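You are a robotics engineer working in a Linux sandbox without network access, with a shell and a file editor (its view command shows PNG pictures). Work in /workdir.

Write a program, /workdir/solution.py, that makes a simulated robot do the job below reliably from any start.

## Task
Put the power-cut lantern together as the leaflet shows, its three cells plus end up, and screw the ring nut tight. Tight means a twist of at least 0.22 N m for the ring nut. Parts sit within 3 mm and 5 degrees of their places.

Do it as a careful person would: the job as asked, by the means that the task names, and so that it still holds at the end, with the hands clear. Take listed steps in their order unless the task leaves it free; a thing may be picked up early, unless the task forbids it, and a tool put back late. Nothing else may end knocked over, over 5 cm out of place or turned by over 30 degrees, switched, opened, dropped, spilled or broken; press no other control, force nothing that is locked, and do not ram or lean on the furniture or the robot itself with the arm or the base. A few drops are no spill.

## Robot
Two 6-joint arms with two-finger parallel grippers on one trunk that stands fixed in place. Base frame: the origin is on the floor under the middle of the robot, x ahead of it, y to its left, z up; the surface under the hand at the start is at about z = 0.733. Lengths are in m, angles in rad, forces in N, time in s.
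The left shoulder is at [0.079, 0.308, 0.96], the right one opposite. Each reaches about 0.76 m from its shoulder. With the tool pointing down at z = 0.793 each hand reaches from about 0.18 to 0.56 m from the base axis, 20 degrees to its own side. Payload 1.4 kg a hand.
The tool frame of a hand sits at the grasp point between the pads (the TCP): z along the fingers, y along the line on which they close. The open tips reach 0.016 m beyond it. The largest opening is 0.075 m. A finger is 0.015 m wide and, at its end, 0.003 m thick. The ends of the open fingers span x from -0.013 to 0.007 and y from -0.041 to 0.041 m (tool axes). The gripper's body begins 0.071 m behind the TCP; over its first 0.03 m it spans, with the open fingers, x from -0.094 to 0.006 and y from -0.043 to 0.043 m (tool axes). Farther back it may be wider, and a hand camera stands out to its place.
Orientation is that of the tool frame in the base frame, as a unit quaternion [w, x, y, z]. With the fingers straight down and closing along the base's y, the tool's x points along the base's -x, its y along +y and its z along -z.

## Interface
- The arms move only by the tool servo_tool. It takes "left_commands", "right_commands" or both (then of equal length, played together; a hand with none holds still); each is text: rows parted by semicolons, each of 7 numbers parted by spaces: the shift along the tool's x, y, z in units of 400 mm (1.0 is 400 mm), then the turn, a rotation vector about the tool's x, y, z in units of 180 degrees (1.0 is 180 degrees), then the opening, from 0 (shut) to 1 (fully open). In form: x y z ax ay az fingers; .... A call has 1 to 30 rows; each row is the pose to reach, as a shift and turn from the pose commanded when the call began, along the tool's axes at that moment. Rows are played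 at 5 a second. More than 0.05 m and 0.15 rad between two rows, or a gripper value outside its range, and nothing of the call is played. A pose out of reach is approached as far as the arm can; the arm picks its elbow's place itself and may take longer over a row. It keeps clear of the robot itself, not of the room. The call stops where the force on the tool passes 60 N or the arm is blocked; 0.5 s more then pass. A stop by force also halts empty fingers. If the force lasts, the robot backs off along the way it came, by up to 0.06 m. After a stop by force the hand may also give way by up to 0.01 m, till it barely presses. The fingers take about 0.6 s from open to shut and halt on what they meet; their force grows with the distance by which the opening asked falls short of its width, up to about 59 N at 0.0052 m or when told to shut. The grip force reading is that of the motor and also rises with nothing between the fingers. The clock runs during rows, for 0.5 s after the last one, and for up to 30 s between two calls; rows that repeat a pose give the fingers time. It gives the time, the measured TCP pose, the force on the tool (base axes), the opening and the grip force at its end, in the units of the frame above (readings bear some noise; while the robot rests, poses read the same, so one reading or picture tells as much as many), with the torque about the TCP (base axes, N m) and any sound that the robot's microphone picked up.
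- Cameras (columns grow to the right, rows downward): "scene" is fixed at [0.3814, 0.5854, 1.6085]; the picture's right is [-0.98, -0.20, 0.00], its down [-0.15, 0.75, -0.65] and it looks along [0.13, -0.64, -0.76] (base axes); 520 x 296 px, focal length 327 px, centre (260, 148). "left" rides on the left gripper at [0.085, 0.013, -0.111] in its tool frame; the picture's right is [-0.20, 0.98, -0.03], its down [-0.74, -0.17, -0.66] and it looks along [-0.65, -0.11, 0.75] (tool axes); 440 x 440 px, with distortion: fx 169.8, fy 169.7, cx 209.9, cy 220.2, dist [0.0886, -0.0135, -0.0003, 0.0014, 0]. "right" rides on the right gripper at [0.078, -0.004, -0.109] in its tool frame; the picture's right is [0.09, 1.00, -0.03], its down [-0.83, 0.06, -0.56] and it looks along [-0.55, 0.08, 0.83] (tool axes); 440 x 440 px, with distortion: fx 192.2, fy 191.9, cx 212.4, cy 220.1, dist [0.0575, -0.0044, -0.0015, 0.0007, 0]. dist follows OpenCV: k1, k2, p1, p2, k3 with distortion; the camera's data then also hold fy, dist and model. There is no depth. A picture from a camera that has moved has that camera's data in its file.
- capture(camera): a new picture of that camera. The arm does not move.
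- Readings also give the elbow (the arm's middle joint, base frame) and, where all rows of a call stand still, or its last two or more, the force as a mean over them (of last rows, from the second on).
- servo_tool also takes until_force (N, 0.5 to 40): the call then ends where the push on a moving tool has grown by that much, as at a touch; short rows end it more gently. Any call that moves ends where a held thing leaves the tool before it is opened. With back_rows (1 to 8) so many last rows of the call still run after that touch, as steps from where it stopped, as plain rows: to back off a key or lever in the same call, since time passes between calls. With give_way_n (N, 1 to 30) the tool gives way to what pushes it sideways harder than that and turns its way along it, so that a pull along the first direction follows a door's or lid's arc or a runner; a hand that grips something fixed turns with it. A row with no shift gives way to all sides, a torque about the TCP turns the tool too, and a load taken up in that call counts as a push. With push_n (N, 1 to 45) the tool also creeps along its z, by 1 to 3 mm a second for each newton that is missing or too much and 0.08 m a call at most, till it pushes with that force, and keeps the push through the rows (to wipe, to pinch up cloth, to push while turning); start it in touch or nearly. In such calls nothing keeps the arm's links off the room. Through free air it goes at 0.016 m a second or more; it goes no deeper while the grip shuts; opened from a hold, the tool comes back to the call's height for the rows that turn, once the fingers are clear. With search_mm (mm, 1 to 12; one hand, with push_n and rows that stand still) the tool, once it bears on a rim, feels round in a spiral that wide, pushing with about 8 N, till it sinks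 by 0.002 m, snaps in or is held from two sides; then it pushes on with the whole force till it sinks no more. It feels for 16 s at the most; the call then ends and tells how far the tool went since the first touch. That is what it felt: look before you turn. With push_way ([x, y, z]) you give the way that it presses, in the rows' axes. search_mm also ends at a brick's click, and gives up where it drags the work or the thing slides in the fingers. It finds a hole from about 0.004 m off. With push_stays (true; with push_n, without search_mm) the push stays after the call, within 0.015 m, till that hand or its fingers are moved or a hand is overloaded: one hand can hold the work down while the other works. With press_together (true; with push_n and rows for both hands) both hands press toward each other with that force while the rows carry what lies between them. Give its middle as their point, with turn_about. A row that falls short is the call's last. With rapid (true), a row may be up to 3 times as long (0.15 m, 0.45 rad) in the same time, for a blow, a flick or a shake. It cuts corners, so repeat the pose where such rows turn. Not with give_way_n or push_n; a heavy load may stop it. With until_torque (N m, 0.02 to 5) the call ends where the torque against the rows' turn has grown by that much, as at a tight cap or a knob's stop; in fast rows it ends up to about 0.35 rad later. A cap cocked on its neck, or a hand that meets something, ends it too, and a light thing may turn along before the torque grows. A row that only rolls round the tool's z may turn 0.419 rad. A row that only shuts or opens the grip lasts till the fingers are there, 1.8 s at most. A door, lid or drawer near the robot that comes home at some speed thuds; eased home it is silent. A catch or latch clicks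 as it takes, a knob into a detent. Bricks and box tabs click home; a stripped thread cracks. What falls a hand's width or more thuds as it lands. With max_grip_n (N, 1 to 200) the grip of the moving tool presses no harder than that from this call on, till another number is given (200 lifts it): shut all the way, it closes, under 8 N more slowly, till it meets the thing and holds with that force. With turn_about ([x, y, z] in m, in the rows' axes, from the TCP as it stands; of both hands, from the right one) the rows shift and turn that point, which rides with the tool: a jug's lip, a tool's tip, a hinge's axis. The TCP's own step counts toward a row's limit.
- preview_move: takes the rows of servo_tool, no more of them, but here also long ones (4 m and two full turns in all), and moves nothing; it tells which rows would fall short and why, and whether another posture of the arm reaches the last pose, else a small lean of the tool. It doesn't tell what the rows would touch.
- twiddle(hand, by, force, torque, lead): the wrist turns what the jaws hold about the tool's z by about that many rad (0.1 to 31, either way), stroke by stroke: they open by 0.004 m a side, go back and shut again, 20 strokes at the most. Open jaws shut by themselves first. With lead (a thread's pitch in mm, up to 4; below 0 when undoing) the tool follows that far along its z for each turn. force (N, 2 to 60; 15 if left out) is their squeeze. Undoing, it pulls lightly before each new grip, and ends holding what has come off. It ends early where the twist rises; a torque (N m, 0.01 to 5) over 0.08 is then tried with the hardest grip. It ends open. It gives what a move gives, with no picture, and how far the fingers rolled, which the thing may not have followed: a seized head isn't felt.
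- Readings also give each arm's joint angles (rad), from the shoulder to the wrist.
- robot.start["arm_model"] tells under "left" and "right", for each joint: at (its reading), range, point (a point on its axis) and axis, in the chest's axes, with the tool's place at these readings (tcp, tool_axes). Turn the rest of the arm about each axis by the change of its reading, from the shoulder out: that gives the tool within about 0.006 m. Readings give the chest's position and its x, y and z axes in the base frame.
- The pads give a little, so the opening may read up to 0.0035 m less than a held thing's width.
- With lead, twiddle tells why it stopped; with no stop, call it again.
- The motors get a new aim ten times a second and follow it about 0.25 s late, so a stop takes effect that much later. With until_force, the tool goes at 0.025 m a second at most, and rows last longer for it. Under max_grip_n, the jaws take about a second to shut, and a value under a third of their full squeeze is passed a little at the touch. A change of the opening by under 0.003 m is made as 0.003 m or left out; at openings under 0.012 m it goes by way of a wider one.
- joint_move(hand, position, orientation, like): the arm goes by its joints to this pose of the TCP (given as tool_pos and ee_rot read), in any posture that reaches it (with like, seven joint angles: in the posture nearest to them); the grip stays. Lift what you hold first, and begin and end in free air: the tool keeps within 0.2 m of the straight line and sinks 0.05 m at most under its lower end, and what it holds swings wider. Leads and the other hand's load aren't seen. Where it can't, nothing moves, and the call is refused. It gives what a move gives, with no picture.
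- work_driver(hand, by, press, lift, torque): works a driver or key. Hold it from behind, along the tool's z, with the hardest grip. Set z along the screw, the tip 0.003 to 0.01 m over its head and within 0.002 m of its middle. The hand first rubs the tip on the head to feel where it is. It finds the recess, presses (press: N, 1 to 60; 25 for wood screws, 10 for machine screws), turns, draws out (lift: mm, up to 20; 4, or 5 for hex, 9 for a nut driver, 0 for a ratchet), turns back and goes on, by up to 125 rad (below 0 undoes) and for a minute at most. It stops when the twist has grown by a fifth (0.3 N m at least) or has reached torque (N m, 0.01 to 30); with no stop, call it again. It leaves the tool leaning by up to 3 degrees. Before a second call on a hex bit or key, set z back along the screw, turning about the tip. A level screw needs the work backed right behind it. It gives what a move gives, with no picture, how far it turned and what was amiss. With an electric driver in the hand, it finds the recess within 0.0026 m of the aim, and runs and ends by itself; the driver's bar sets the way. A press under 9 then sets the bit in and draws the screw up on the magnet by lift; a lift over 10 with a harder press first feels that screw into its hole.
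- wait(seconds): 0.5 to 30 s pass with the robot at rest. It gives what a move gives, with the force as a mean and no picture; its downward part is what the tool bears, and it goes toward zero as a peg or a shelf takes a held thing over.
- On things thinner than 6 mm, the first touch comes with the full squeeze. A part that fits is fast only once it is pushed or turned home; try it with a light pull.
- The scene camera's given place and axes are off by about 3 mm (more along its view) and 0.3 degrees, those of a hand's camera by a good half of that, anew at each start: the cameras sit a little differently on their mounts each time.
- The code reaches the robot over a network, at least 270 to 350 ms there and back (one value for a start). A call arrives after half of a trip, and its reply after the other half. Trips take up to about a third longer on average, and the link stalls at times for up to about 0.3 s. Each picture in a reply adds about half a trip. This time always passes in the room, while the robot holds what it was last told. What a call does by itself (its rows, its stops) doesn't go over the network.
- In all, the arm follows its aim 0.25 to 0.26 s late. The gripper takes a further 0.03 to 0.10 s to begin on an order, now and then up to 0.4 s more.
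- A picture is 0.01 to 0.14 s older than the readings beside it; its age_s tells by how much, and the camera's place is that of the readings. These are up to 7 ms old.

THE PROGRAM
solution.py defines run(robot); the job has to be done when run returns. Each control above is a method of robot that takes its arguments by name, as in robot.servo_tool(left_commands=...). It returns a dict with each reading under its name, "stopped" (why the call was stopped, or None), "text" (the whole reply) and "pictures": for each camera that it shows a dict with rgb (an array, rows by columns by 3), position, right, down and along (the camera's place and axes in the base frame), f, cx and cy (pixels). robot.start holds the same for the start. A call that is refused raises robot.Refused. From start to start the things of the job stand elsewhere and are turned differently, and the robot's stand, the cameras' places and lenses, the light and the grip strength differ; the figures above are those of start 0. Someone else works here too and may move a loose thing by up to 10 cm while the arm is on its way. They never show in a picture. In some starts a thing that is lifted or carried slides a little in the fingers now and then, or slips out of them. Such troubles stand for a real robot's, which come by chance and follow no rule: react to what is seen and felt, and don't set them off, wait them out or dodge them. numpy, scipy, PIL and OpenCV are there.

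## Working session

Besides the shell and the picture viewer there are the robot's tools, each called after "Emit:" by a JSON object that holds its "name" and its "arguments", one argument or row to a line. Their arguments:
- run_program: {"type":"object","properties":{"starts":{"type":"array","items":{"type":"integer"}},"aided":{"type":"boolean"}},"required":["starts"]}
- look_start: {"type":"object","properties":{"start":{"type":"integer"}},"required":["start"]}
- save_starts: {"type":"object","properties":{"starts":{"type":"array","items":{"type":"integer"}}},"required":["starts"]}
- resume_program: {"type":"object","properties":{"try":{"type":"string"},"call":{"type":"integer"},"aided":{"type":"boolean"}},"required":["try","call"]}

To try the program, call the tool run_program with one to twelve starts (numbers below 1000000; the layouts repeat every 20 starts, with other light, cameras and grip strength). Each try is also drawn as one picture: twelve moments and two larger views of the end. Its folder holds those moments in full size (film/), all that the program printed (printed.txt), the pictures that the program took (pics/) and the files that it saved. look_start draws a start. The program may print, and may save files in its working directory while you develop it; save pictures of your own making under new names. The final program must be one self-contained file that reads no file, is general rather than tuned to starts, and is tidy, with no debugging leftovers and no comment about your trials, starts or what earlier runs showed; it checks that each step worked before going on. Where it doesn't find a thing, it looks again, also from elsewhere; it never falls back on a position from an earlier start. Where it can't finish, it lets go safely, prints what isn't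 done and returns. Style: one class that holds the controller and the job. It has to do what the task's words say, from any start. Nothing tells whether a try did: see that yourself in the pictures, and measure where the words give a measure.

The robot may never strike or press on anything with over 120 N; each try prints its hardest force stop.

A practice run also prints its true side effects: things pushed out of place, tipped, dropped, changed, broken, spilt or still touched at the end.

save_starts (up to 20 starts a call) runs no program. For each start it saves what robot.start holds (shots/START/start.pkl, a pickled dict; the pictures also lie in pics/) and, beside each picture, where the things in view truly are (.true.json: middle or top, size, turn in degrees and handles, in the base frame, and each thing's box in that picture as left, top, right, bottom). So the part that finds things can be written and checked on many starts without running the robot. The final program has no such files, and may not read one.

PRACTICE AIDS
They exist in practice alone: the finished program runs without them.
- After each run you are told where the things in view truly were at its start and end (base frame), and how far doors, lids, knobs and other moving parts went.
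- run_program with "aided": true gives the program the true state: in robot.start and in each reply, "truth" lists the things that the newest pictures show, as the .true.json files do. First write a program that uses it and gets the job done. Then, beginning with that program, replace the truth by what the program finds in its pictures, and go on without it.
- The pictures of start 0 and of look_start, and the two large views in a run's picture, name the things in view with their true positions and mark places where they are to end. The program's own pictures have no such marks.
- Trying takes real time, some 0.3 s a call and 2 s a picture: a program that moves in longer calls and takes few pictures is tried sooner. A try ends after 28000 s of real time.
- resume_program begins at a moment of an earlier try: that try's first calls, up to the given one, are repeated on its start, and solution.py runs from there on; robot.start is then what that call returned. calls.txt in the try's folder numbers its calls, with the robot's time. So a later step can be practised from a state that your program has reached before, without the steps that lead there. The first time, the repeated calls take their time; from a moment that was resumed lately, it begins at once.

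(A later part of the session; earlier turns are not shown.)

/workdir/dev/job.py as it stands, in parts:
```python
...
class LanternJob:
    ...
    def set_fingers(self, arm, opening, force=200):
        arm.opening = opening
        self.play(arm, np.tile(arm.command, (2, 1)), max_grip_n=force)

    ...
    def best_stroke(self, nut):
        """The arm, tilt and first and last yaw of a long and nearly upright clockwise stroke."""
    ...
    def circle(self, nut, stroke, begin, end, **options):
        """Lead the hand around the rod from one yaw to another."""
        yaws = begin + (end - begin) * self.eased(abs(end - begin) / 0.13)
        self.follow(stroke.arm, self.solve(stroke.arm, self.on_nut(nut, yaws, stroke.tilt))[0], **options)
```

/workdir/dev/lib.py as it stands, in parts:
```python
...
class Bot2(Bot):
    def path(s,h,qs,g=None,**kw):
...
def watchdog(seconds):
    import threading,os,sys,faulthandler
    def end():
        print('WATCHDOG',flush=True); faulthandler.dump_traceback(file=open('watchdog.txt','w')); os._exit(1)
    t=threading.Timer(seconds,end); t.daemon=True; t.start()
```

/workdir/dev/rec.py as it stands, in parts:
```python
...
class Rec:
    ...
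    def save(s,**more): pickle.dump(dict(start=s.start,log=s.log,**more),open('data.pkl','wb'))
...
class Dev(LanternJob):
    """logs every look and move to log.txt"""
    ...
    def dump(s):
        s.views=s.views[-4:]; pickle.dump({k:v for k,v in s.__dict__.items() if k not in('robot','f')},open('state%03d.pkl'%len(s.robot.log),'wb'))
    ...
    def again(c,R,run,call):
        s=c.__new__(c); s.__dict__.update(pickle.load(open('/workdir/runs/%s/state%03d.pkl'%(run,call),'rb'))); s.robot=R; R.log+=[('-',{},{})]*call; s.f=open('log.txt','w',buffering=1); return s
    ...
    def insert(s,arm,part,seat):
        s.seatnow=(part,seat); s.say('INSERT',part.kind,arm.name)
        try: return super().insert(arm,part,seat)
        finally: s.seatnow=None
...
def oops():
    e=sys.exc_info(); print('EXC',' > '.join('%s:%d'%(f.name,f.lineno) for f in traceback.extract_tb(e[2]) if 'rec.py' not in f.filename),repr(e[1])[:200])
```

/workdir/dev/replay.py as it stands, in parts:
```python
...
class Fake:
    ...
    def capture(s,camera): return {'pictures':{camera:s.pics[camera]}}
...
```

```bash
cd /workdir && cat src/55_search.py src/58_look.py src/60_plan.py
```

```text
    # ---------------------------------------------------------------- finding

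    def faces(self, thing, eye, spacing):
        """Points on the faces of a thing that are turned to the eye, and their colours."""
        found, colours = [], []
        for solid, frame in self.pieces(thing):
            for start, end, normal, colour in zip(solid.points, solid.points[1:], solid.normals, solid.colours):
                order = np.arange(round(np.pi * (start[0] + end[0]) * norm(end - start) / spacing ** 2))
                radius, height = (start + np.outer((order + 0.5) / max(len(order), 1), end - start) + 0.2 * MM * normal).T
                out = np.c_[np.cos(2.4 * order), np.sin(2.4 * order), 0 * order]
                points = carry(frame, out * radius[:, None] + Z * height[:, None])
                normals = (out * normal[0] + Z * normal[1]) @ axes_of(frame).T
                found.append(points[(unit(eye - points) * normals).sum(1) > 0.25])
                colours += [colour] * len(found[-1])
        return np.vstack(found), np.array(colours, str)

    def sketch(self, view, things, others):
        """The edges and coloured spots that things show in a view."""
        points, tangents, _ = self.outline(view, things, others, 3)
        faces = [self.faces(thing, place_of(view.pose), RINGS[thing.kind][0][1] * MM / 4) for thing in things]
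        spots, colours = np.vstack([face[0] for face in faces]), np.concatenate([face[1] for face in faces])
        seen = self.visible(view, spots, [*things, *others])
        return Record(points=points, tangents=tangents, spots=spots[seen],
                      tints=np.array([TINTS[colour] for colour in colours[seen]]))

    def stock_sketch(self, kind, slant, distance):
        """The sketch of a lone part in its own axes, as seen from its x side, slant away from its top."""
        if (kind, slant, distance) not in self.sketches:
            axes = spin(Y, slant + np.pi)
            eye = pose(PARTS[kind].middle * MM * Z - distance * axes[:, 2], axes)
            focus = 3.2 * distance / np.sqrt(RINGS[kind][0][1]) / MM
            view = Record(pose=eye, image=np.zeros((9999, 9999, 0)), screens=np.zeros((0, 4)),
                          lens=np.zeros(5), focus=np.full(2, focus), centre=np.full(2, 5000))
            self.sketches[kind, slant, distance] = self.sketch(view, [Record(kind=kind, pose=np.eye(4))], ())
        return self.sketches[kind, slant, distance]

    def likeness(self, view, sketch, motions):
        """From 0 to 1: how well the sketch suits the picture after each of the motions."""
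        if len(sketch.points) == 0 or len(sketch.spots) == 0:
            return np.zeros(len(motions))
        pixels, across = self.edge_pixels(view, carry(motions, sketch.points),
                                          sketch.tangents @ np.swapaxes(axes_of(motions), 1, 2))
        found, u, v = self.sample(view.maps.edges, pixels), across[..., 0], across[..., 1]
        edges = (found[..., 0] * (u * u - v * v) + found[..., 1] * 2 * u * v).mean(1)
        found = self.sample(view.maps.tints, self.project(view, carry(motions, sketch.spots))[0])
        misses = (((found - sketch.tints[:, :3]) / sketch.tints[:, 3:]) ** 2).sum(2)
        return (0.15 + edges) * (1 / (1 + misses ** 3 / 4)).mean(1)

    def glance(self, view, kind, poses):
        """The likeness of a part at each of many poses, by stock sketches that ignore its spin."""
        eyes = (inverse(poses) @ view.pose)[:, :3, 3] - PARTS[kind].middle * MM * Z
        poses = poses @ pose(ORIGIN, spin(Z, np.arctan2(eyes[:, 1], eyes[:, 0])))
        bins, owners = np.unique(np.round(np.c_[np.arccos(unit(eyes)[:, 2]) / 0.15,
                                                np.log(norm(eyes, axis=1)) / 0.5]), axis=0, return_inverse=True)
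        scores = np.zeros(len(poses))
        for number, (slant, distance) in enumerate(bins):
            sketch = self.stock_sketch(kind, 0.15 * slant, np.exp(0.5 * distance))
            members = np.flatnonzero(owners.ravel() == number)
            for some in np.array_split(members, len(members) // 1000 + 1):
                scores[some] = self.likeness(view, sketch, poses[some])
        return scores

    def resting(self, kind, places, yaws, quarters):
        """Poses of a part with its middle over places, tipped toward yaws by so many quarter turns."""
        part = PARTS[kind]
        height = self.table.pose[2, 3] + (part.middle, part.side, RINGS[kind][-1][3] - part.middle)[quarters] * MM
        axes = spin(Z, yaws) @ spin(Y, np.pi / 2 * quarters)
        return pose(places * [1, 1, 0] + height * Z, axes) @ pose(-part.middle * MM * Z)

    @staticmethod
    def middle(thing):
        return place_of(thing.pose @ pose(PARTS[thing.kind].middle * MM * Z))

    def footroom(self, kind, places, others):
        """The gap between a part whose middle is at each of the places and the nearest other thing."""
        gaps = [norm((places - self.middle(thing))[..., :2], axis=-1) - RINGS[thing.kind][0][1] * MM
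                for thing in others if thing.parent is self.table]
        return np.min(gaps + [np.ones(places.shape[:-1])], 0) - RINGS[kind][0][1] * MM

    def likely_places(self, view, kind, height, others):
        """Free places over the table, some pixels apart, where a picture shows one of a part's colours."""
        eye, step = place_of(view.pose), 1.8 / view.focus[0]
        bearing, slant = grid(np.arange(0, 2 * np.pi, step), np.tan(np.arange(step, 1.3, step)))
        places = eye + (eye[2] - height) * (np.c_[slant * np.cos(bearing), slant * np.sin(bearing), 0 * slant] - Z)
        places = places[(np.abs(places[:, :2] - [0.53, 0]) < [0.36, 0.62]).all(1)]
        places = places[self.project(view, places)[1]]
        colours = {colour for solid, _ in self.pieces(Record(kind=kind, pose=np.eye(4))) for colour in solid.colours}
        suits = sum(norm((view.maps.tints - TINTS[colour][:3]) / TINTS[colour][3:], axis=2) < 1.5
                    for colour in colours - {"m"})
        column, row = np.round(self.project(view, places)[0]).astype(int).T
        places = places[cv2.blur(suits.astype(np.float32), (7, 7))[row, column] > 0.3]
        return places[self.visible(view, places, others) & (self.footroom(kind, places, others) > -4 * MM)]

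    def proposals(self, view, kind, lying, others):
        """The few poses on the table at which a part suits one picture best."""
        height = self.middle(Record(kind=kind, pose=self.resting(kind, ORIGIN, 0, lying)))[2]
        places = self.likely_places(view, kind, height, others)
        if len(places) == 0:
            return []
        which, yaws = grid(np.arange(len(places)), np.arange(0, 360, 20) * DEG if lying else [0])
        poses = self.resting(kind, places[which], yaws, lying)
        scores, best = self.glance(view, kind, poses), []
        for _ in range(4):
            best.append(poses[scores.argmax()])
            scores[norm(places[which] - places[which[scores.argmax()]], axis=1) < 0.02] = -1
        return best

    def judge(self, views, thing, others, motions=np.eye(4)[None]):
        """A thing's likeness after each of the motions, as a mean over the views that show it."""
        total, weights = 0, 1
        for view in views:
            sketch = self.sketch(view, [thing], others)
            weight = np.sqrt(len(sketch.points))
            total, weights = total + weight * self.likeness(view, sketch, motions), weights + weight
        return total / weights

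    def polish(self, views, kind, where, others):
        """The pose on the table near where at which a part suits the views best, with its likeness."""
        trial = Record(kind=kind, pose=where)
        middle, lying = PARTS[kind].middle * MM * Z, where[2, 2] < 0.5
        turns = {"base": grid([0], np.arange(0, 120, 12)), "nut": grid([0, 180 * lying], [0, 45, 90, 135])}
        for scale in (1, 0.5, 0.25):
            steps = self.random.normal(size=(150, 6)) * scale * MM_DEG * [3, 3, 0, 0, 0, 14 * lying]
            motions = nudge(steps, self.middle(trial))
            scores = self.judge(views, trial, others, motions)
            trial.pose, trial.likeness = motions[scores.argmax()] @ trial.pose, scores.max()
            if scale == 1 and kind in turns:
                trial = max((Record(kind=kind, pose=trial.pose @ nudge(np.r_[ORIGIN, X * flip * DEG], middle)
                                    @ pose(ORIGIN, spin(Z, angle * DEG))) for flip, angle in zip(*turns[kind])),
                            key=lambda turned: self.judge(views, turned, others)[0])
        return trial

    def search(self, views, part, lying):
        """The best pose on the table for a part in these views, with its likeness."""
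        others = [thing for thing in self.things if thing is not part]
        poses = np.array([where for view in views for where in self.proposals(view, part.kind, lying, others)])
        if len(poses) == 0:
            return Record(likeness=0)
        middles = place_of(poses @ pose(PARTS[part.kind].middle * MM * Z))
        shown = np.array([self.visible(view, middles, others) for view in views])
        scores = (shown * [self.glance(view, part.kind, poses) for view in views]).sum(0) / (shown.sum(0) + 0.5)
        trials = []
        for _ in range(2):
            trials.append(self.polish(views, part.kind, poses[scores.argmax()], others))
            scores[norm(middles - middles[scores.argmax()], axis=1) < 0.02] = -1
        return max(trials, key=lambda trial: trial.likeness)

    def catch(self, view):
        """Bring a camera whose pose is in much doubt near enough to the truth for edges to be fitted."""
        sketch = self.sketch(view, self.things, ())
        if len(sketch.points) < 30:
            return
        slopes = self.slopes(self.table, ORIGIN) - self.slopes(view.camera, ORIGIN)
        variances, ways = np.linalg.eigh(slopes @ self.doubt @ slopes.T)
        ways = (ways * np.sqrt(np.abs(variances))).T
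        pixels = self.project(view, carry(nudge(np.vstack([0 * ways[0], 0.01 * ways])), sketch.points))[0]
        mixes, sizes, _ = np.linalg.svd((pixels[1:] - pixels[0]).reshape(6, -1) * 100, full_matrices=False)
        sizes /= np.sqrt(len(sketch.points))
        if sizes[0] < 4:
            return
        shares = np.transpose(grid(*(np.linspace(-3.3, 3.3, int(3 * size) | 1) * (size > 0.7) for size in sizes[:3])))
        shares = shares[norm(shares, axis=1) < 3.6]
        steps = shares @ (mixes.T @ ways)[:3]
        scores = self.likeness(view, sketch, nudge(steps)) - 0.002 * (shares ** 2).sum(1)
        self.correct(self.doubt @ slopes.T @ np.linalg.solve(slopes @ self.doubt @ slopes.T, steps[scores.argmax()]))
        view.pose = view.camera.pose

    # ---------------------------------------------------------------- looking

    def look(self, camera):
        """Take a picture and learn from all that it shows."""
        view = self.snap(camera)
        if self.things:
            self.catch(view)
            self.fit(view, self.things)
        self.views.append(view)
        return view

    def stand(self, part, where):
        """Note that a part rests on the table at about this pose."""
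        self.attach(part, self.table, where, [5, 5, 0, 0, 0, 8], PARTS[part.kind].middle * MM * Z)
        self.things = [thing for thing in self.things if thing is not part] + [part]

    def discover(self, views, kinds, least):
        """Search the views for the parts of these kinds that are not yet found."""
        for kind in kinds:
            for part in self.missing():
                if part.kind == kind:
                    found = max((self.search(views, part, lying) for lying in {False, kind == "nut"}),
                                key=lambda trial: trial.likeness)
                    if found.likeness < least:
                        break
                    self.stand(part, found.pose)

    def missing(self):
        return [part for part in self.parts if not any(part is thing for thing in self.things)]

    def lookout(self, arm, number):
        x, y, z, yaw, tilt = LOOKOUTS[number]
        return self.solve(arm, pose([x, arm.side * y, z], aim(arm.side * yaw * DEG, tilt * DEG)))[0]

    def survey(self):
        """Find all parts, and learn the arms' errors on the way."""
        for arm in self.arms:
            self.swing(arm, self.lookout(arm, 0))
        view = self.look(self.scene)
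        for kind in ("housing", "base", "hood", "cell"):
            self.discover([view], [kind], 0.35)
        self.fit(view, self.things)
        for number in range(len(LOOKOUTS)):
            for arm in self.arms:
                if number:
                    self.swing(arm, self.lookout(arm, number))
                self.look(arm.camera)
            if number >= 2:
                self.discover(self.views, ("housing", "base", "hood", "cell", "nut", "tower", "globe"), 0.25)

    # ---------------------------------------------------------------- keeping clear

    @staticmethod
    def gaps(things, centres):
        """The distance from each point to the nearest of the things."""
        squares = np.ones(centres.shape[:-1], np.float32)
        for thing in things:
            x, y, z = np.moveaxis(((centres - place_of(thing.pose)) @ axes_of(thing.pose)).astype(np.float32), -1, 0)
            radius = np.sqrt(x * x + y * y)
            for inner, outer, foot, top in np.float32(RINGS[thing.kind]) * np.float32(MM):
                squares = np.minimum(squares, (radius - radius.clip(inner, outer)) ** 2 + (z - z.clip(foot, top)) ** 2)
        return np.sqrt(squares)

    @staticmethod
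    def outside(hull, places):
        """How far each place lies outside a convex patch of the table."""
        return (places[..., :2] @ hull.equations[:, :2].T + hull.equations[:, 2]).max(-1)

    def clearance(self, things, centres):
        """The distance from each point to the things, the table, the robot's trunk and unknown ground."""
        height = centres[..., 2] - self.table.pose[2, 3]
        trunk = np.maximum(centres[..., 0] - TRUNK_FRONT, centres[..., 2] - TRUNK_TOP)
        unknown = np.maximum(FREE_BORDER - self.outside(self.room, centres), height - FREE_HEIGHT)
        return np.minimum.reduce([self.gaps(things, centres), height, trunk, unknown])

    @staticmethod
    def tightness(gaps, radii):
        """A cost for how near a set of balls comes to something; the fingers' small ones may come nearest."""
        room = ((gaps - radii) / (1 * MM + 0.25 * radii)).min(-1)
        return np.where(room > 0.6, 2 / np.maximum(room, 0.6), np.inf)

    def hardship(self, arm, tools, width, things, rise=0.03):
        """A cost for holding each pose, lifting from it and backing away; infinite where that can't be done."""
        costs, back = np.zeros(len(tools)), self.way_back(tools)
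        for shift in (ORIGIN, back, back / 2, rise * Z, rise * Z / 2):
            some = np.flatnonzero(np.isfinite(costs))
            if len(some):
                angles, slack = self.solve(arm, (pose(shift) @ tools)[some])
                costs[some[slack <= 0]] = np.inf
                some, angles, slack = some[slack > 0], angles[slack > 0], slack[slack > 0]
            if len(some):
                centres, radii = self.body_balls(arm, angles, width)
                cost = self.tightness(self.clearance(things, centres), radii) + 0.1 / (slack + 0.07)
                costs[some] = np.maximum(costs[some], cost + 0.1 * (angles[:, 4:] ** 2).sum(1))
        return costs

    @staticmethod
    def way_back(tools):
        """The shift that takes open fingers off what is between them."""
        return 0.06 * unit(Z - 0.7 * tools[..., :3, 2])

    def crowding(self, arm, path, avoid=()):
        """The least gap that an arm and its load keep at each posture, also to the other arm in its postures."""
        centres, radii = self.body_balls(arm, path, max(arm.opening, self.width(arm)), True)
        gaps = self.clearance([thing for thing in self.things if thing.parent is not arm.hand], centres)
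        other = self.other(arm)
        for angles in (other.angles, *avoid):
            balls, sizes = self.body_balls(other, angles, FULL_OPENING)
            fingers = carry(self.hand_at(other, angles), FINGER_BALL[:3])
            for ball, size in [*zip(balls[sizes > 0.02], sizes[sizes > 0.02]), (fingers, FINGER_BALL[3])]:
                gaps = np.minimum(gaps, norm(centres - ball, axis=-1) - size - ARM_GAP)
        return (gaps - radii).min(-1)

    def detours(self, arm, angles):
        """A posture, and some above it or drawn in from it."""
        tool = self.hand_at(arm, angles)
        up, inward = grid([0.04, 0.1, 0.18, 0.28], [0, 0.12])
        shifts = np.outer(up, Z) + np.outer(inward, unit((arm.origin - place_of(tool)) * [1, 1, 0]))
        return [angles, *np.clip(self.solve(arm, pose(shifts) @ tool)[0], JOINT_LOW + 0.1, JOINT_HIGH - 0.1)]

    def travel(self, arm, goal):
        """Go to a posture by the shortest way that keeps well clear of everything."""
        def stretch(begin, end):
            rows = self.length(begin, end)
            gaps = self.crowding(arm, np.linspace(begin, end, int(2.5 * rows) + 2))
            return rows * np.mean(1 + (np.maximum(0.035 - gaps, 0) / 0.012) ** 3) + 1000 * (gaps.min() < least)

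        least = min(0.003, self.crowding(arm, np.array([arm.angles, goal])).min() - 0.003)
        firsts = [(stretch(arm.angles, via), via) for via in self.detours(arm, arm.angles)]
        lasts = [(stretch(via, goal), via) for via in self.detours(arm, goal)]
        ways = [(a + b + self.length(first, last), a + b, first, last) for a, first in firsts for b, last in lasts]
        best, corners = 1000, None
        for bound, ends, first, last in sorted(ways, key=lambda way: way[0]):
            if bound < best and (cost := ends + stretch(first, last)) < best:
                best, corners = cost, [arm.angles, first, last, goal]
        if corners is None:
            raise RuntimeError(f"the {arm.name} arm finds no free way")
        self.follow(arm, np.vstack([begin + np.outer(self.eased(self.length(begin, end)), end - begin)
                                    for begin, end in zip(corners, corners[1:]) if begin is not end]))

    # ---------------------------------------------------------------- planning

    @staticmethod
    def grasps(kind, angles):
        """Poses of the tool in a part's axes, with the fingers at these angles to its axis."""
        height = PARTS[kind].floor + 2.5 + 6.5 * (np.abs(np.sin(angles)) + np.abs(np.cos(angles)))
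        return pose(np.multiply.outer(height * MM, Z), aim(0, angles)) @ pose(-PAD)

    @staticmethod
    def gape(kind, seated=False):
        """How far the fingers open around a part."""
        return (PARTS[kind].width + 10 if seated else PARTS[kind].gape) * MM

    def others(self, part):
        """The things that are neither this part nor carried along by it."""
        return [thing for thing in self.things if part not in (thing, thing.parent)]

    def holds(self, part, where, seated=False, things=None):
        """For each arm and each angle of the fingers to the part: the least cost of holding it there, and the grasp."""
        angles, spins = grid(GRASP_ANGLES, np.arange(0, 360, 15) * DEG)
        up = axes_of(where)[2]
        if abs(up[2]) < 0.7:
            spins = spins + np.arctan2(up[1], up[0])
        grasps = pose(ORIGIN, spin(Z, spins)) @ self.grasps(part.kind, angles)
        tools, width = where @ grasps, self.gape(part.kind, seated)
        balls = self.hand_balls(width)
        own = self.gaps([Record(kind=part.kind, pose=np.eye(4))], carry(self.grasps(part.kind, GRASP_ANGLES), balls[:, :3]))
        own = np.repeat(self.tightness(own, balls[:, 3]), len(angles) // len(GRASP_ANGLES))
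        some = (np.abs(tools[:, 2, 1]) < 0.2) & (tools[:, 2, 2] < 0.05) & np.isfinite(own)
        costs = np.full((2, len(tools)), np.inf)
        for number, arm in enumerate(self.arms):
            costs[number, some] = own[some] + self.hardship(
                arm, tools[some], width, self.others(part) if things is None else things, self.rise(part.kind, seated))
        costs = costs.reshape(2, len(GRASP_ANGLES), -1)
        return costs.min(2), grasps.reshape(len(GRASP_ANGLES), -1, 4, 4)[np.arange(len(GRASP_ANGLES)), costs.argmin(2)]

    @staticmethod
    def rise(kind, seated):
        """From how high a part comes straight down."""
        return (PARTS[kind].rise if seated else 35) * MM

    def seats(self, part):
        """The free poses for a part in the lantern."""
        seats = self.base.pose @ pose((CUP_PLACES if part.kind == "cell" else ORIGIN[None]) + PARTS[part.kind].seat * MM * Z)
        return [seat for seat in seats if not any(
            thing.kind == part.kind and norm(place_of(thing.pose) - place_of(seat)) < 0.02 for thing in self.others(part))]

    def free_spots(self, part, spacing=0.05):
        """Places among the parts, and so surely on the table, with room for this one."""
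        spots = np.transpose(grid(np.arange(0.26, 0.66, spacing), np.arange(-0.4, 0.41, spacing), [0]))
        return spots[(self.outside(self.area, spots) < 0.01) & (self.footroom(part.kind, spots, self.others(part)) > 0.025)]

    def rests(self, part):
        """Poses on the table in which a part may be put down on its way, to be gripped anew."""
        spots = self.free_spots(part)
        poses = list(self.resting(part.kind, spots, 0, 0))
        if part.pose[2, 2] < 0.7 and PARTS[part.kind].side:
            which, yaws = grid(np.argsort(spots[:, 0] - 0.3 * np.abs(spots[:, 1]))[:8], np.arange(0, 360, 30) * DEG)
            poses += list(self.resting(part.kind, spots[which], yaws, 1))
        return poses

    def route(self, part, goals, seated):
        """The first leg of the best way to bring a part to one of the goals, if need be in stages."""
        costs, grasps = self.holds(part, part.pose)
        stages, tables = list(goals), [self.holds(part, goal, seated)[0] for goal in goals]
        togo = np.zeros(len(goals))
        if np.isfinite(costs.min()) and (costs + np.min(tables, 0)).min() > STAGE_COST + 4:
            stages += self.rests(part)
            tables += [self.holds(part, rest)[0] for rest in stages[len(goals):]]
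            togo = np.r_[togo, np.full(len(stages) - len(goals), np.inf)]
            for _ in range(3):
                onward = (tables + togo[:, None, None]).min(0)
                togo = np.minimum(togo, (tables + onward).min((1, 2)) + STAGE_COST)
        totals = costs + tables + togo[:, None, None]
        stage, side, angle = np.unravel_index(totals.argmin(), totals.shape)
        return Record(cost=totals.min(), part=part, arm=self.arms[side], grasp=grasps[side, angle],
                      goal=stages[stage], last=stage < len(goals))
```

```bash
cd /workdir && cat src/70_handle.py src/80_nut.py dev/rec.py dev/sim.py dev/ed.py dev/t9.py dev/off.py dev/replay.py dev/truth.py dev/build.sh solution.py
```

```text
    # ---------------------------------------------------------------- handling

    def park(self, arm):
        if np.abs(arm.angles - self.lookout(arm, 0)).max() > 0.1:
            self.travel(arm, self.lookout(arm, 0))

    def settle(self, arm, tool, within):
        """Bring the fingers to a pose, by small steps once near, as the joints stick and slip."""
        for _ in range(4):
            miss = carry(tool, PAD) - carry(arm.hand.pose, PAD)
            if norm(miss * [1, 1, 0.6]) < within:
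                break
            self.slide(arm, tool, 0.008)

    def pick(self, arm, part, grasp):
        """Grip a part and lift it."""
        self.park(self.other(arm))
        arm.opening = self.gape(part.kind)
        tool = part.pose @ grasp
        self.travel(arm, self.solve(arm, pose(self.way_back(tool)) @ tool)[0])
        self.look(arm.camera)
        self.slide(arm, pose(self.way_back(tool) / 4) @ part.pose @ grasp)
        self.look(arm.camera)
        self.settle(arm, part.pose @ grasp, 1.5 * MM)
        self.set_fingers(arm, 0, GRIP_FORCE)
        if not -5 < self.width(arm) / MM - PARTS[part.kind].width < 4:
            raise RuntimeError(f"the grip on the {part.kind} reads {self.width(arm) / MM:.0f} mm")
        pinch = carry(grasp, PAD)
        aside = carry(inverse(arm.hand.pose) @ part.pose, pinch)[1] * arm.hand.pose[:3, 1]
        self.attach(part, arm.hand, pose(-aside) @ part.pose, [1, 1, 0.7, 1, 1, 1], pinch)
        self.slide(arm, pose(0.04 * Z) @ arm.hand.pose)
        self.weigh(arm)
        self.look(arm.camera)

    def watch(self, worker, point, postures):
        """Bring the other hand to where its camera sees the work from the side."""
        arm = self.other(worker)
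        x, y, up, yaw, tilt = self.random.uniform([0.25, -0.55, 0.12, -2, 0.3], [0.75, 0.55, 0.36, 2, 1.3], (4000, 5)).T
        tools = pose(np.c_[x, y, self.table.pose[2, 3] + up], aim(yaw, tilt))
        angles, slack = self.solve(arm, tools)
        eyes = tools @ arm.camera.local
        sights = place_of(eyes) - point
        blind = unit((place_of(worker.camera.pose) - point) * [1, 1, 0])
        merits = norm(np.cross(unit(sights), blind), axis=1) ** 2 / np.maximum(norm(sights, axis=1), 0.22)
        merits *= (slack > 0.1) * np.exp(-0.1 * norm(angles - self.lookout(arm, 0), axis=1) ** 2)
        marks = np.vstack([point + 0.03 * np.eye(3), point - 0.03 * np.eye(3), carry(self.base.pose, 2 * CUP_PLACES)])
        seen = carry(inverse(eyes), marks)
        merits *= (norm(seen[..., :2], axis=2) < seen[..., 2]).all(1)
        some = np.argsort(-merits)[:min(400, np.count_nonzero(merits))]
        merits[some] *= self.crowding(arm, angles[some], postures) > 0.03
        for number in some:
            balls = np.vstack([np.c_[self.body_balls(each, posture, self.width(each))]
                               for each, posture in ((worker, worker.angles), (arm, angles[number]))])
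            eye = place_of(eyes[number])
            merits[number] *= (1 - self.screened(marks - eye, balls - np.r_[eye, -6 * MM]).mean()) ** 2
        if len(some) and merits[some].max() > 0:
            self.travel(arm, angles[some[merits[some].argmax()]])

    def over(self, part, goal, height):
        """The pose of the tool that holds a part in line with a goal, so high above it."""
        righted = turn(np.cross(part.pose[:3, 2], goal[:3, 2])) @ axes_of(part.pose)
        return pose(place_of(goal) + height * Z, righted) @ inverse(part.local)

    def bring(self, arm, part, goal, seated):
        """Carry a part over a goal, turned as suits the arm."""
        tools = goal @ pose(ORIGIN, spin(Z, np.arange(0, 360, 5) * DEG)) @ inverse(part.local)
        rise = self.rise(part.kind, seated)
        costs = self.hardship(arm, tools, self.gape(part.kind, seated), self.others(part), rise) + 5 * tools[:, 2, 1] ** 2
        if not np.isfinite(costs.min()):
            raise RuntimeError(f"the {part.kind} can't be put down as it is held")
        self.travel(arm, self.solve(arm, pose(rise * Z) @ tools[costs.argmin()])[0])
        self.weigh(arm)
        self.loosen(part, [1, 1, 1, 1, 1, 1], carry(inverse(part.local), PAD))
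        self.look(arm.camera)

    def release(self, arm, part, onto):
        """Open the fingers and back away."""
        self.attach(part, onto, part.pose, [1, 1, 2, 1, 1, 1])
        self.set_fingers(arm, self.gape(part.kind, onto is self.base))
        self.slide(arm, pose(self.way_back(arm.hand.pose)) @ arm.hand.pose, lift=0)
        self.look(arm.camera)

    def insert(self, arm, part, seat):
        """Lower a part into its seat, which is given in the base's axes."""
        def height():
            return place_of(inverse(self.base.pose @ seat) @ part.pose)[2]

        self.bring(arm, part, self.base.pose @ seat, True)
        tool = self.over(part, self.base.pose @ seat, 0)
        self.watch(arm, carry(self.base.pose @ seat, PARTS[part.kind].gates[0] * MM * Z),
                   self.solve(arm, pose([ORIGIN, self.way_back(tool)]) @ tool)[0])
        watcher = self.other(arm)
        self.look(watcher.camera)
        for gate in np.array(PARTS[part.kind].gates) * MM:
            for attempt in range(6):
                self.slide(arm, self.over(part, self.base.pose @ seat, gate + 6 * MM))
                self.loosen(part, [0.5, 0.5, 0.5, 0.5, 0.5, 0.5], carry(inverse(part.local), PAD))
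                self.loosen(self.base, [1, 1, 0, 0, 0, 1])
                self.look(arm.camera)
                self.look(watcher.camera)
                self.settle(arm, self.over(part, self.base.pose @ seat, gate + 4 * MM), 1.2 * MM)
                self.slide(arm, self.over(part, self.base.pose @ seat, gate - 9 * MM), 0.003)
                if height() < gate - 3 * MM:
                    break
            else:
                raise RuntimeError(f"the {part.kind} doesn't go in")
        self.slide(arm, self.over(part, self.base.pose @ seat, -3 * MM), 0.005)
        self.look(watcher.camera)
        self.release(arm, part, self.base)
        self.look(watcher.camera)

    # ---------------------------------------------------------------- screwing

    def on_nut(self, nut, yaws, tilt):
        """Poses of the tool that grip the nut on the rod."""
        axis = carry(self.base.pose, place_of(inverse(self.base.pose) @ nut.pose) * Z)
        return pose(axis + 1 * MM * Z, spin(Z, yaws)) @ self.grasps("nut", tilt)

    def best_stroke(self, nut):
        """The arm, tilt and first and last yaw of a long and nearly upright clockwise stroke."""
        yaws, strokes = np.arange(200, -200, -5) * DEG, [Record(merit=-np.inf)]
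        for arm in self.arms:
            for tilt in np.arange(0, 65, 5) * DEG:
                tools = self.on_nut(nut, yaws, tilt)
                angles, slack = self.solve(arm, tools)
                centres, radii = self.body_balls(arm, angles, self.gape("nut", True))
                free = (slack > 0.03) & np.isfinite(self.tightness(self.clearance((), centres), radii))
                free &= np.abs(yaws - angles[:, 0]) < np.pi
                for first, last in np.flatnonzero(np.diff(np.r_[0, free, 0])).reshape(-1, 2) - [0, 1]:
                    strokes.append(Record(merit=np.log(yaws[first] - yaws[last] + 0.01) - tilt,
                                          arm=arm, tilt=tilt, first=yaws[first], last=yaws[last]))
        return max(strokes, key=lambda stroke: stroke.merit)

    def circle(self, nut, stroke, begin, end, **options):
        """Lead the hand around the rod from one yaw to another."""
        yaws = begin + (end - begin) * self.eased(abs(end - begin) / 0.13)
        self.follow(stroke.arm, self.solve(stroke.arm, self.on_nut(nut, yaws, stroke.tilt))[0], **options)

# dev helpers for runs: recording proxy, truth comparison
from off import *
from lib import watchdog
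import traceback
class Rec:
    def __init__(s,robot): s.robot=robot; s.start=robot.start; s.Refused=robot.Refused; s.log=[]; s.truth=robot.start.get('truth')
    def __getattr__(s,n):
        def f(**k):
            r=getattr(s.robot,n)(**k); s.log.append((n,k,r))
            if n=='capture' and r.get('truth'): s.truth=r['truth']
            extra=[l for l in r['text'].split('\n') if not l.startswith(('clock','left_','right_','chest','left joints','right joints','truth')) and l.strip()]
            if extra and n!='capture': print('  #%d'%len(s.log),' / '.join(extra)[:260])
            return r
        return f
    def save(s,**more): pickle.dump(dict(start=s.start,log=s.log,**more),open('data.pkl','wb'))
def errors(J,T):
    T=things_of(T); o=[]
    for p in J.things:
        c=[(J.middle(p)-J.middle(t))/MM for t in T if t.kind==p.kind]
        if c: o.append('%s %.0f %.0f %.0f'%(p.kind[:3],*min(c,key=norm)))
    return ' | '.join(o)+' missing '+str([p.kind for p in J.missing()])
class Dev(LanternJob):
    """logs every look and move to log.txt"""
    def __init__(s,R):
        s.f=open('log.txt','w',buffering=1); s.seatnow=None; super().__init__(R)
    def say(s,*a): print('#%d t%.0f'%(len(s.robot.log),s.reply['clock']),*a,file=s.f)
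    def dump(s):
        s.views=s.views[-4:]; pickle.dump({k:v for k,v in s.__dict__.items() if k not in('robot','f')},open('state%03d.pkl'%len(s.robot.log),'wb'))
    @classmethod
    def again(c,R,run,call):
        s=c.__new__(c); s.__dict__.update(pickle.load(open('/workdir/runs/%s/state%03d.pkl'%(run,call),'rb'))); s.robot=R; R.log+=[('-',{},{})]*call; s.f=open('log.txt','w',buffering=1); return s
    def rel(s):
        if s.seatnow is None: return ''
        p,seat=s.seatnow; M=inverse(s.base.pose@seat)@p.pose; d=axes_of(s.base.pose)@place_of(M)/MM; t=(p.pose[:2,2]-s.base.pose[:2,2])/DEG
        return ' rel %.1f %.1f %.1f tilt %.1f %.1f'%(*d,*t)
    def insert(s,arm,part,seat):
        s.seatnow=(part,seat); s.say('INSERT',part.kind,arm.name)
        try: return super().insert(arm,part,seat)
        finally: s.seatnow=None
    def pick(s,arm,part,grasp):
        s.dump(); s.say('PICK',part.kind,arm.name,'angle %.0f'%(np.arccos(-grasp[2,2])/DEG)); return super().pick(arm,part,grasp)
    def follow(s,arm,path,*a,**k):
        try: super().follow(arm,path,*a,**k)
        finally: s.say(arm.name[0],sys._getframe(1).f_code.co_name,sys._getframe(2).f_code.co_name,'miss %.1f %.1f %.1f'%tuple((carry(arm.hand.pose,PAD)-carry(s.hand_at(arm,path[-1]),PAD))/MM),'lift %.2f w %.1f'%(arm.lift,s.width(arm)/MM),'Fz %.0f Mz %.2f'%(s.reply[arm.name+'_wrist_force'][2],s.reply[arm.name+'_moment'][2]),s.rel(),s.reply.get('heard') or '')
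    def look(s,camera,*a,**k):
        b=camera.pose; v=super().look(camera,*a,**k); n=len(s.robot.log)
        cv2.imwrite('v%03d.jpg'%n,draw(s,v,s.things)); T=things_of(s.robot.log[-1][2].get('truth') or []); o=''
        if s.seatnow:
            p,seat=s.seatnow; B=[t for t in T if t.kind=='base']; P=[t for t in T if t.kind==p.kind]
            if B and P: o=' true %.0f %.0f %.0f'%tuple((min((t.pose[:3,3] for t in P),key=lambda q:norm(q-p.pose[:3,3]))-B[0].pose[:3,3]-axes_of(s.base.pose)@place_of(seat))/MM)
        s.say('look',camera.name,'fix %.1f %.1f %.1f'%tuple((carry(camera.pose,.14*Z)-carry(b,.14*Z))/MM),s.rel(),o); return v

def oops():
    e=sys.exc_info(); print('EXC',' > '.join('%s:%d'%(f.name,f.lineno) for f in traceback.extract_tb(e[2]) if 'rec.py' not in f.filename),repr(e[1])[:200])
# offline: a job whose things are put in from the truth
from off import *
from truth import *
def make(s):
    J=LanternJob(Record(start=start(s))); T=things_of(truth(s))
    J.table.local=pose(Z*[t for t in T if t.kind=='base'][0].pose[2,3]); J.refresh()
    for t in T: J.stand([p for p in J.missing() if p.kind==t.kind][0],t.pose)
    P=np.array([J.middle(t)[:2] for t in J.things]); J.area=ConvexHull(P); J.room=ConvexHull(np.r_[P,[[0,.5],[0,-.5]]])
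    return J
def sub(p,a,b):
    p='/workdir/src/'+p if '/' not in p else p; s=open(p).read(); assert s.count(a)==1,(p,a,s.count(a)); open(p,'w').write(s.replace(a,b))
def method(p,name,text):
    "replace (or with text='' delete) a method, decorators included"
    import re
    p='/workdir/src/'+p; s=open(p).read()
    m=re.search(r'(    @staticmethod\n)?    def %s\(.*?\n(?=    @staticmethod\n|    def |    # ---|\Z)'%name,s,re.S); assert m,(p,name)
    open(p,'w').write(s[:m.start()]+(text.strip('\n')+'\n\n' if text else '')+s[m.end():])
from sim import *
for s in range(20):
    J=make(s); t=time.time(); o=''
    for p in J.parts[1:]:
        l=J.route(p,J.seats(p),True); o+='%s %4.1f%s%s '%(p.kind[:3],l.cost,l.arm.name[0],' ' if l.last else '*')
        J.attach(p,J.base,l.goal if l.last else J.seats(p)[0],0)
    print('%2d'%s,o,'%.1fs'%(time.time()-t))
import sys,pickle,time,glob; sys.path.insert(0,'/workdir/dev')
from job import *
import job
from mont import mont
np.set_printoptions(precision=2,suppress=True,linewidth=170)
def things_of(T):
    out=[]
    for t in T:
        k=t['name'].split()[-1]
        if k=='leaflet': continue
        c=np.array(t['centre'],float); R=spin(Z,t['yaw']*DEG)
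        if t['tilt']>60 and t['tilt']<120: R=R@spin(Y,t['tilt']*DEG); c=c-R[:,2]*t['size'][2]/2
        else: c[2]=t['foot_top_z'][0]
        out.append(Record(kind=k,pose=pose(c,R)))
    return out
def draw(J,view,things,scale=2,others=(),crop=None,gamma=.7,col=(0,0,255)):
    im=(255*(np.clip(view.image[:,:,::-1],0,255)/255.)**gamma).astype(np.uint8); im=cv2.resize(im,None,fx=scale,fy=scale,interpolation=cv2.INTER_CUBIC)
    px=np.zeros((0,2))
    if things:
        px=J.project(view,J.outline(view,things,others)[0])[0]
        for p in px: cv2.circle(im,tuple(np.round(((p+.5)*scale-.5)*16).astype(int)),10,col,-1,cv2.LINE_AA,4)
    if crop and len(px):
        c=((px.min(0)+px.max(0))/2*scale); im=cv2.getRectSubPix(im,crop,tuple(np.round(c)+.5))
    return im[::-1,::-1].copy() if view.image.shape[0]==440 else im
# offline replay of recorded pictures through the job's vision
from off import *
class Fake:
    def __init__(s,start): s.start=start; s.pics=dict(start['pictures'])
    def capture(s,camera): return {'pictures':{camera:s.pics[camera]}}
def feed(J,e):
    J.reply=e['r']; J.robot.pics[e['cam']]=e['pic']
    for a in J.arms: J.track(a)
    J.refresh(); return J.scene if e['cam']=='scene' else J.arms[e['cam']=='right'].camera
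import json,pickle,numpy as np
def truth(s):
    th={}
    for c in ['scene','left','right']:
        for t in json.load(open(f'/workdir/shots/{s}/pics/000_{c}.true.json'))['things']:
            th[(t['name'],tuple(t['centre']))]=t
    return list(th.values())
def start(s): return pickle.load(open(f'/workdir/shots/{s}/start.pkl','rb'))
#!/bin/bash
cd /workdir; cat src/*.py > dev/job.py; python3 -m py_compile dev/job.py
import sys; sys.path.insert(0,'/workdir/dev')
from rec import *
def run(robot):
    watchdog(1500); R=Rec(robot); J=Dev.again(R,'018_start12',238)
    try:
        p=J.parts[-1]; J.attach(p,J.base,pose(place_of(J.base.pose)+.176*Z,spin(Z,-171*DEG)),[.3,.3,1,.3,.3,3])
        S=J.best_stroke(p); a=S.arm; print(a.name,S.tilt/DEG,S.first/DEG,S.last/DEG)
        J.park(J.other(a)); mid=(S.first+S.last)/2; T=J.on_nut(p,mid,S.tilt+.35); a.opening=.044
        J.travel(a,J.solve(a,pose(J.way_back(T)*.7)@T)[0]); J.look(a.camera); J.slide(a,J.on_nut(p,mid,S.tilt),.008); J.circle(p,S,mid,S.first)
        for k in range(15):
            J.dump(); J.set_fingers(a,0,30); J.attach(p,a.hand,p.pose,[1,1,1,1,1,5]); J.circle(p,S,S.first,S.last,lift=-1.)
            J.attach(p,J.base,p.pose,[1,1,1,1,1,5]); J.set_fingers(a,.044); J.circle(p,S,S.last,S.first,lift=0); J.loosen(J.base,[1,1,0,0,0,1]); J.look(a.camera)
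            J.say([(t['centre'],t['yaw'],t['tilt']) for t in R.truth if t['name'].split()[-1] in('nut','base')])
    except Exception: oops()
    J.dump(); R.save()
```

View /workdir/start0/pics/000_scene.png

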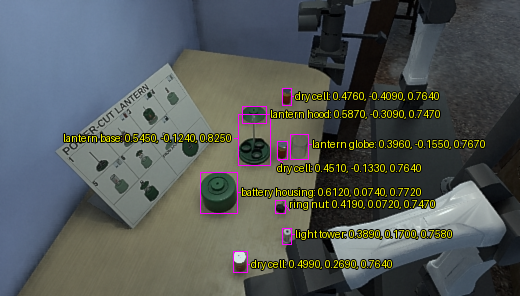

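```bash
cd /workdir && ls runs runs/021_start12 | head -120; tail -30 runs/021_start12/log.txt; cat dev/mont.py; cat dev/lib.py | head -40
```

```text
runs:
003_start0
005_start0
005_start1
006_start0
007_start2
008_start2
009_start13
009_start16
009_start2
009_start4
010_start13
010_start16
010_start2
010_start4
011_start1
011_start11
011_start12
011_start13
011_start16
011_start18
011_start2
011_start3
011_start4
011_start5
011_start8
011_start9
012_start0
013_start12
013_start13
013_start6
014_start0
015_start12
015_start26
015_start32
015_start33
015_start6
015_start7
016_start12
017_start12
018_start12
019_start12
020_start12
021_start12

runs/021_start12:
calls.txt
data.pkl
film
film.png
log.txt
pics
printed.txt
solution.py
state242.pkl
state249.pkl
state256.pkl
state263.pkl
state270.pkl
state277.pkl
state284.pkl
state291.pkl
state298.pkl
state305.pkl
state312.pkl
state319.pkl
state326.pkl
state333.pkl
state340.pkl
state341.pkl
v240.jpg
v249.jpg
v256.jpg
v263.jpg
v270.jpg
v277.jpg
v284.jpg
v291.jpg
v298.jpg
v305.jpg
v312.jpg
v319.jpg
v326.jpg
v333.jpg
v340.jpg
#291 t702 look right fix -0.1 -0.0 -0.5  rel 0.7 0.2 -0.1 tilt 0.9 -1.5  true -0 -0 2
#291 t702 [([0.426, -0.02, 0.816], -92.0, 0), ([0.426, -0.02, 0.916], -105.0, 0)]
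#294 t713 r circle run miss 0.8 -0.6 2.2 lift -1.00 w 26.9 Fz 0 Mz 0.10  rel 1.0 -1.7 -0.4 tilt -1.7 0.7 
#297 t722 r circle run miss 0.1 -0.6 1.7 lift 0.00 w 43.9 Fz -2 Mz -0.02  rel 1.0 -1.7 -0.4 tilt -1.7 0.7 
#298 t722 look right fix 0.1 0.0 -0.4  rel 1.4 -0.9 0.1 tilt -2.3 0.6  true -0 -0 2
#298 t722 [([0.425, -0.02, 0.816], -92.0, 0), ([0.425, -0.02, 0.916], 109.0, 0)]
#301 t733 r circle run miss 0.0 -0.4 0.6 lift -1.00 w 27.1 Fz -0 Mz 0.08  rel -0.7 -0.3 -0.0 tilt 2.3 0.8 
#304 t742 r circle run miss -0.2 -1.1 1.5 lift 0.00 w 44.1 Fz -2 Mz -0.03  rel -0.7 -0.3 -0.0 tilt 2.3 0.8 
#305 t742 look right fix 0.2 -0.2 0.0  rel 0.3 -0.3 -0.8 tilt 1.9 0.0  true -0 -0 1
#305 t742 [([0.425, -0.02, 0.816], -92.0, 0), ([0.425, -0.02, 0.915], -35.0, 0)]
#308 t754 r circle run miss -2.9 1.2 1.7 lift -1.00 w 26.2 Fz -1 Mz 0.22  rel -1.8 1.0 -1.7 tilt -1.0 -1.3 
#311 t764 r circle run miss 0.3 -0.6 1.5 lift 0.00 w 44.3 Fz -1 Mz -0.05  rel -1.8 1.0 -1.7 tilt -1.0 -1.3 
#312 t764 look right fix 3.2 -2.0 -0.4  rel 0.2 0.4 -1.7 tilt -0.9 -1.6  true -0 -0 1
#312 t764 [([0.42, -0.017, 0.816], -152.0, 0), ([0.42, -0.017, 0.915], -168.0, 0)]
#315 t775 r circle run miss -0.2 1.1 0.7 lift -1.00 w 27.1 Fz 0 Mz 0.28  rel 8.0 -1.9 -1.8 tilt 0.5 1.9 
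#318 t784 r circle run miss -0.4 -0.5 2.2 lift 0.00 w 44.1 Fz -3 Mz -0.06  rel 8.0 -1.9 -1.8 tilt 0.5 1.9 
#319 t784 look right fix -4.6 0.0 0.3  rel 4.2 -2.3 -0.7 tilt -0.7 2.0  true -0 -0 1
#319 t784 [([0.43, -0.019, 0.816], 66.0, 0), ([0.43, -0.019, 0.915], 50.0, 0)]
#322 t795 r circle run miss -1.1 0.5 2.0 lift -1.00 w 26.0 Fz 0 Mz 0.23  rel -12.2 -2.4 -1.4 tilt 1.6 -2.1 
#325 t804 r circle run miss -1.3 -1.4 2.2 lift 0.00 w 44.1 Fz -2 Mz -0.04  rel -12.2 -2.4 -1.4 tilt 1.6 -2.1 
#326 t804 look right fix 5.1 -0.7 2.2  rel -10.2 -1.7 -2.2 tilt 2.3 -1.9  true -0 -0 1
#326 t804 [([0.416, -0.017, 0.816], -63.0, 0), ([0.416, -0.017, 0.915], -79.0, 0)]
#329 t815 r circle run miss 0.7 0.8 4.2 lift -1.00 w 26.9 Fz 0 Mz 0.25  rel 16.0 6.4 -4.4 tilt -3.3 1.5 
#332 t824 r circle run miss 3.5 -3.1 3.5 lift 0.00 w 43.9 Fz -2 Mz -0.06  rel 16.0 6.4 -4.4 tilt -3.3 1.5 
#333 t824 look right fix -4.6 -1.5 0.1  rel 15.4 6.7 -4.3 tilt -3.4 1.5  true -0 -0 1
#333 t824 [([0.433, -0.018, 0.816], 155.0, 0), ([0.433, -0.018, 0.915], 138.0, 0)]
#336 t835 r circle run miss -0.9 0.7 3.7 lift -1.00 w 26.2 Fz 0 Mz 0.26  rel -10.7 -18.3 -5.1 tilt 2.6 0.2 
#339 t844 r circle run miss -1.2 -1.8 2.8 lift 0.00 w 44.3 Fz -2 Mz -0.03  rel -10.7 -18.3 -5.1 tilt 2.6 0.2 
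#340 t844 look right fix 3.2 0.8 -0.7  rel -11.2 -17.7 -4.5 tilt 2.8 0.4  true -0 -0 1
#340 t844 [([0.42, -0.018, 0.816], 27.0, 0), ([0.42, -0.018, 0.915], 10.0, 0)]
import sys,cv2,numpy as np,glob,os
def mont(ims,cols,out,scale=1):
    h=max(i.shape[0] for i in ims); w=max(i.shape[1] for i in ims)
    rows=(len(ims)+cols-1)//cols; M=np.zeros((rows*h,cols*w,3),np.uint8)
    for k,i in enumerate(ims): M[k//cols*h:k//cols*h+i.shape[0],k%cols*w:k%cols*w+i.shape[1]]=i
    if scale!=1: M=cv2.resize(M,None,fx=scale,fy=scale,interpolation=cv2.INTER_CUBIC if scale>1 else cv2.INTER_AREA)
    cv2.imwrite(out,M)
if __name__=='__main__':
    # mont.py cols scale crop(x0,y0,x1,y1|-) files...
    cols=int(sys.argv[1]); sc=float(sys.argv[2]); crop=sys.argv[3]; ims=[]
    for f in sys.argv[4:]:
        i=cv2.imread(f)
        if f.endswith('_left.png') or f.endswith('_right.png'): i=i[::-1,::-1].copy()
        if crop!='-':
            x0,y0,x1,y1=map(int,crop.split(',')); i=i[y0:y1,x0:x1]
        g=float(os.environ.get('G',1)); i=(255*(i/255.)**g).astype(np.uint8)
        i=cv2.resize(i,None,fx=sc,fy=sc,interpolation=cv2.INTER_CUBIC if sc>=1 else cv2.INTER_AREA)
        cv2.putText(i,os.path.basename(f)[:-4],(3,12),0,0.4,(0,255,255),1); ims.append(i)
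    mont(ims,cols,'/tmp/a.png')
import numpy as np, pickle, time
from scipy.spatial.transform import Rotation as Rot
np.set_printoptions(precision=4,suppress=True,linewidth=170)
DOWN=np.diag([-1.,1,-1])
def rv(w):
    a=np.sqrt(w[0]*w[0]+w[1]*w[1]+w[2]*w[2])
    K=np.array([[0,-w[2],w[1]],[w[2],0,-w[0]],[-w[1],w[0],0.]])
    if a<1e-9: return np.eye(3)+K
    return np.eye(3)+np.sin(a)/a*K+(1-np.cos(a))/a**2*K@K
def lg(R): return Rot.from_matrix(R).as_rotvec()
def ori(yaw,tilt): return rv([0,0,np.radians(yaw)])@rv([0,-np.radians(tilt),0])@DOWN
def pose(r,h): return np.array(r[h+'_tool_pos']), Rot.from_quat(r[h+'_ee_rot'],scalar_first=True).as_matrix()
IDX=[0,1,3,4,5,6]
class Kin:
    def __init__(s,start,h):
        m=start['arm_model'][h]; c=np.array([0,0,0.9602]); s.h=h
        s.at=np.array(m['at'])[IDX]; s.rng=np.array(m['range'])[IDX]; s.pt=np.array(m['point'])[IDX]+c
        s.ax=np.array(m['axis'])[IDX]; s.ax/=np.linalg.norm(s.ax,axis=1)[:,None]
        s.tcp=np.array(m['tcp'])+c; s.R=Rot.from_matrix(np.array(m['tool_axes']).T).as_matrix()
    def fk(s,q,full=False):
        R=np.eye(3); t=np.zeros(3); P=[];A=[]
        for i in range(6):
            P.append(R@s.pt[i]+t); A.append(R@s.ax[i])
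            r=rv(s.ax[i]*(q[i]-s.at[i])); t=t+R@(s.pt[i]-r@s.pt[i]); R=R@r
        p=R@s.tcp+t
        if full: return p,R@s.R,np.array(P),np.array(A)
        return p,R@s.R
    def jac(s,q):
        p,R,P,A=s.fk(q,True); return np.vstack([np.cross(A,p-P).T,A.T])
    def ik(s,p,R,q):
        q=np.array(q,float)
        for k in range(60):
            p1,R1,P,A=s.fk(q,True); e=np.r_[p-p1,0.2*lg(R@R1.T)]
            if np.abs(e).max()<1e-6: break
            J=np.vstack([np.cross(A,p1-P).T,0.2*A.T]); d=np.linalg.solve(J.T@J+1e-5*np.eye(6),J.T@e)
            q=np.clip(q+d*min(1,0.3/np.abs(d).max()),s.rng[:,0],s.rng[:,1])
        return q,np.abs(e).max()
    def read(s,r):
        return s.ik(*pose(r,s.h),np.array(r[s.h+'_joint angles'])[IDX])[0]
class Bot:
```

```bash
cd /workdir && cat > solution.py <<'E'
import sys; sys.path.insert(0,'/workdir/dev')
from rec import *
def run(robot):
    watchdog(1500); R=Rec(robot); J=Dev.again(R,'021_start12',305)
    try:
        p=J.parts[-1]
        S=J.best_stroke(p); a=S.arm; print(a.name,S.tilt/DEG,S.first/DEG,S.last/DEG)
        J.set_fingers(a,0,45)
        y=S.first
        for k in range(24):
            d=(20 if k<2 else 4)*DEG
            J.circle(p,S,y,y-d,lift=-12.); y-=d
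            r=J.reply; h=a.hand.pose
            if k%3==0:
                R.capture(camera='right'); T=[(t['centre'],t['yaw'],t['tilt']) for t in R.truth if t['name'].split()[-1] in('nut','base')]
            else: T=''
            print('%.0f'%(y/DEG),'%.1f'%(np.arctan2(-h[0,1],h[1,1])/DEG),r['right_wrist_force'],r['right_moment'],(a.command-a.motors)*1000//1,r['right_width'],T)
        J.set_fingers(a,.044)
    except Exception: oops()
    J.dump(); R.save()
E
```

```text
(no output)
```

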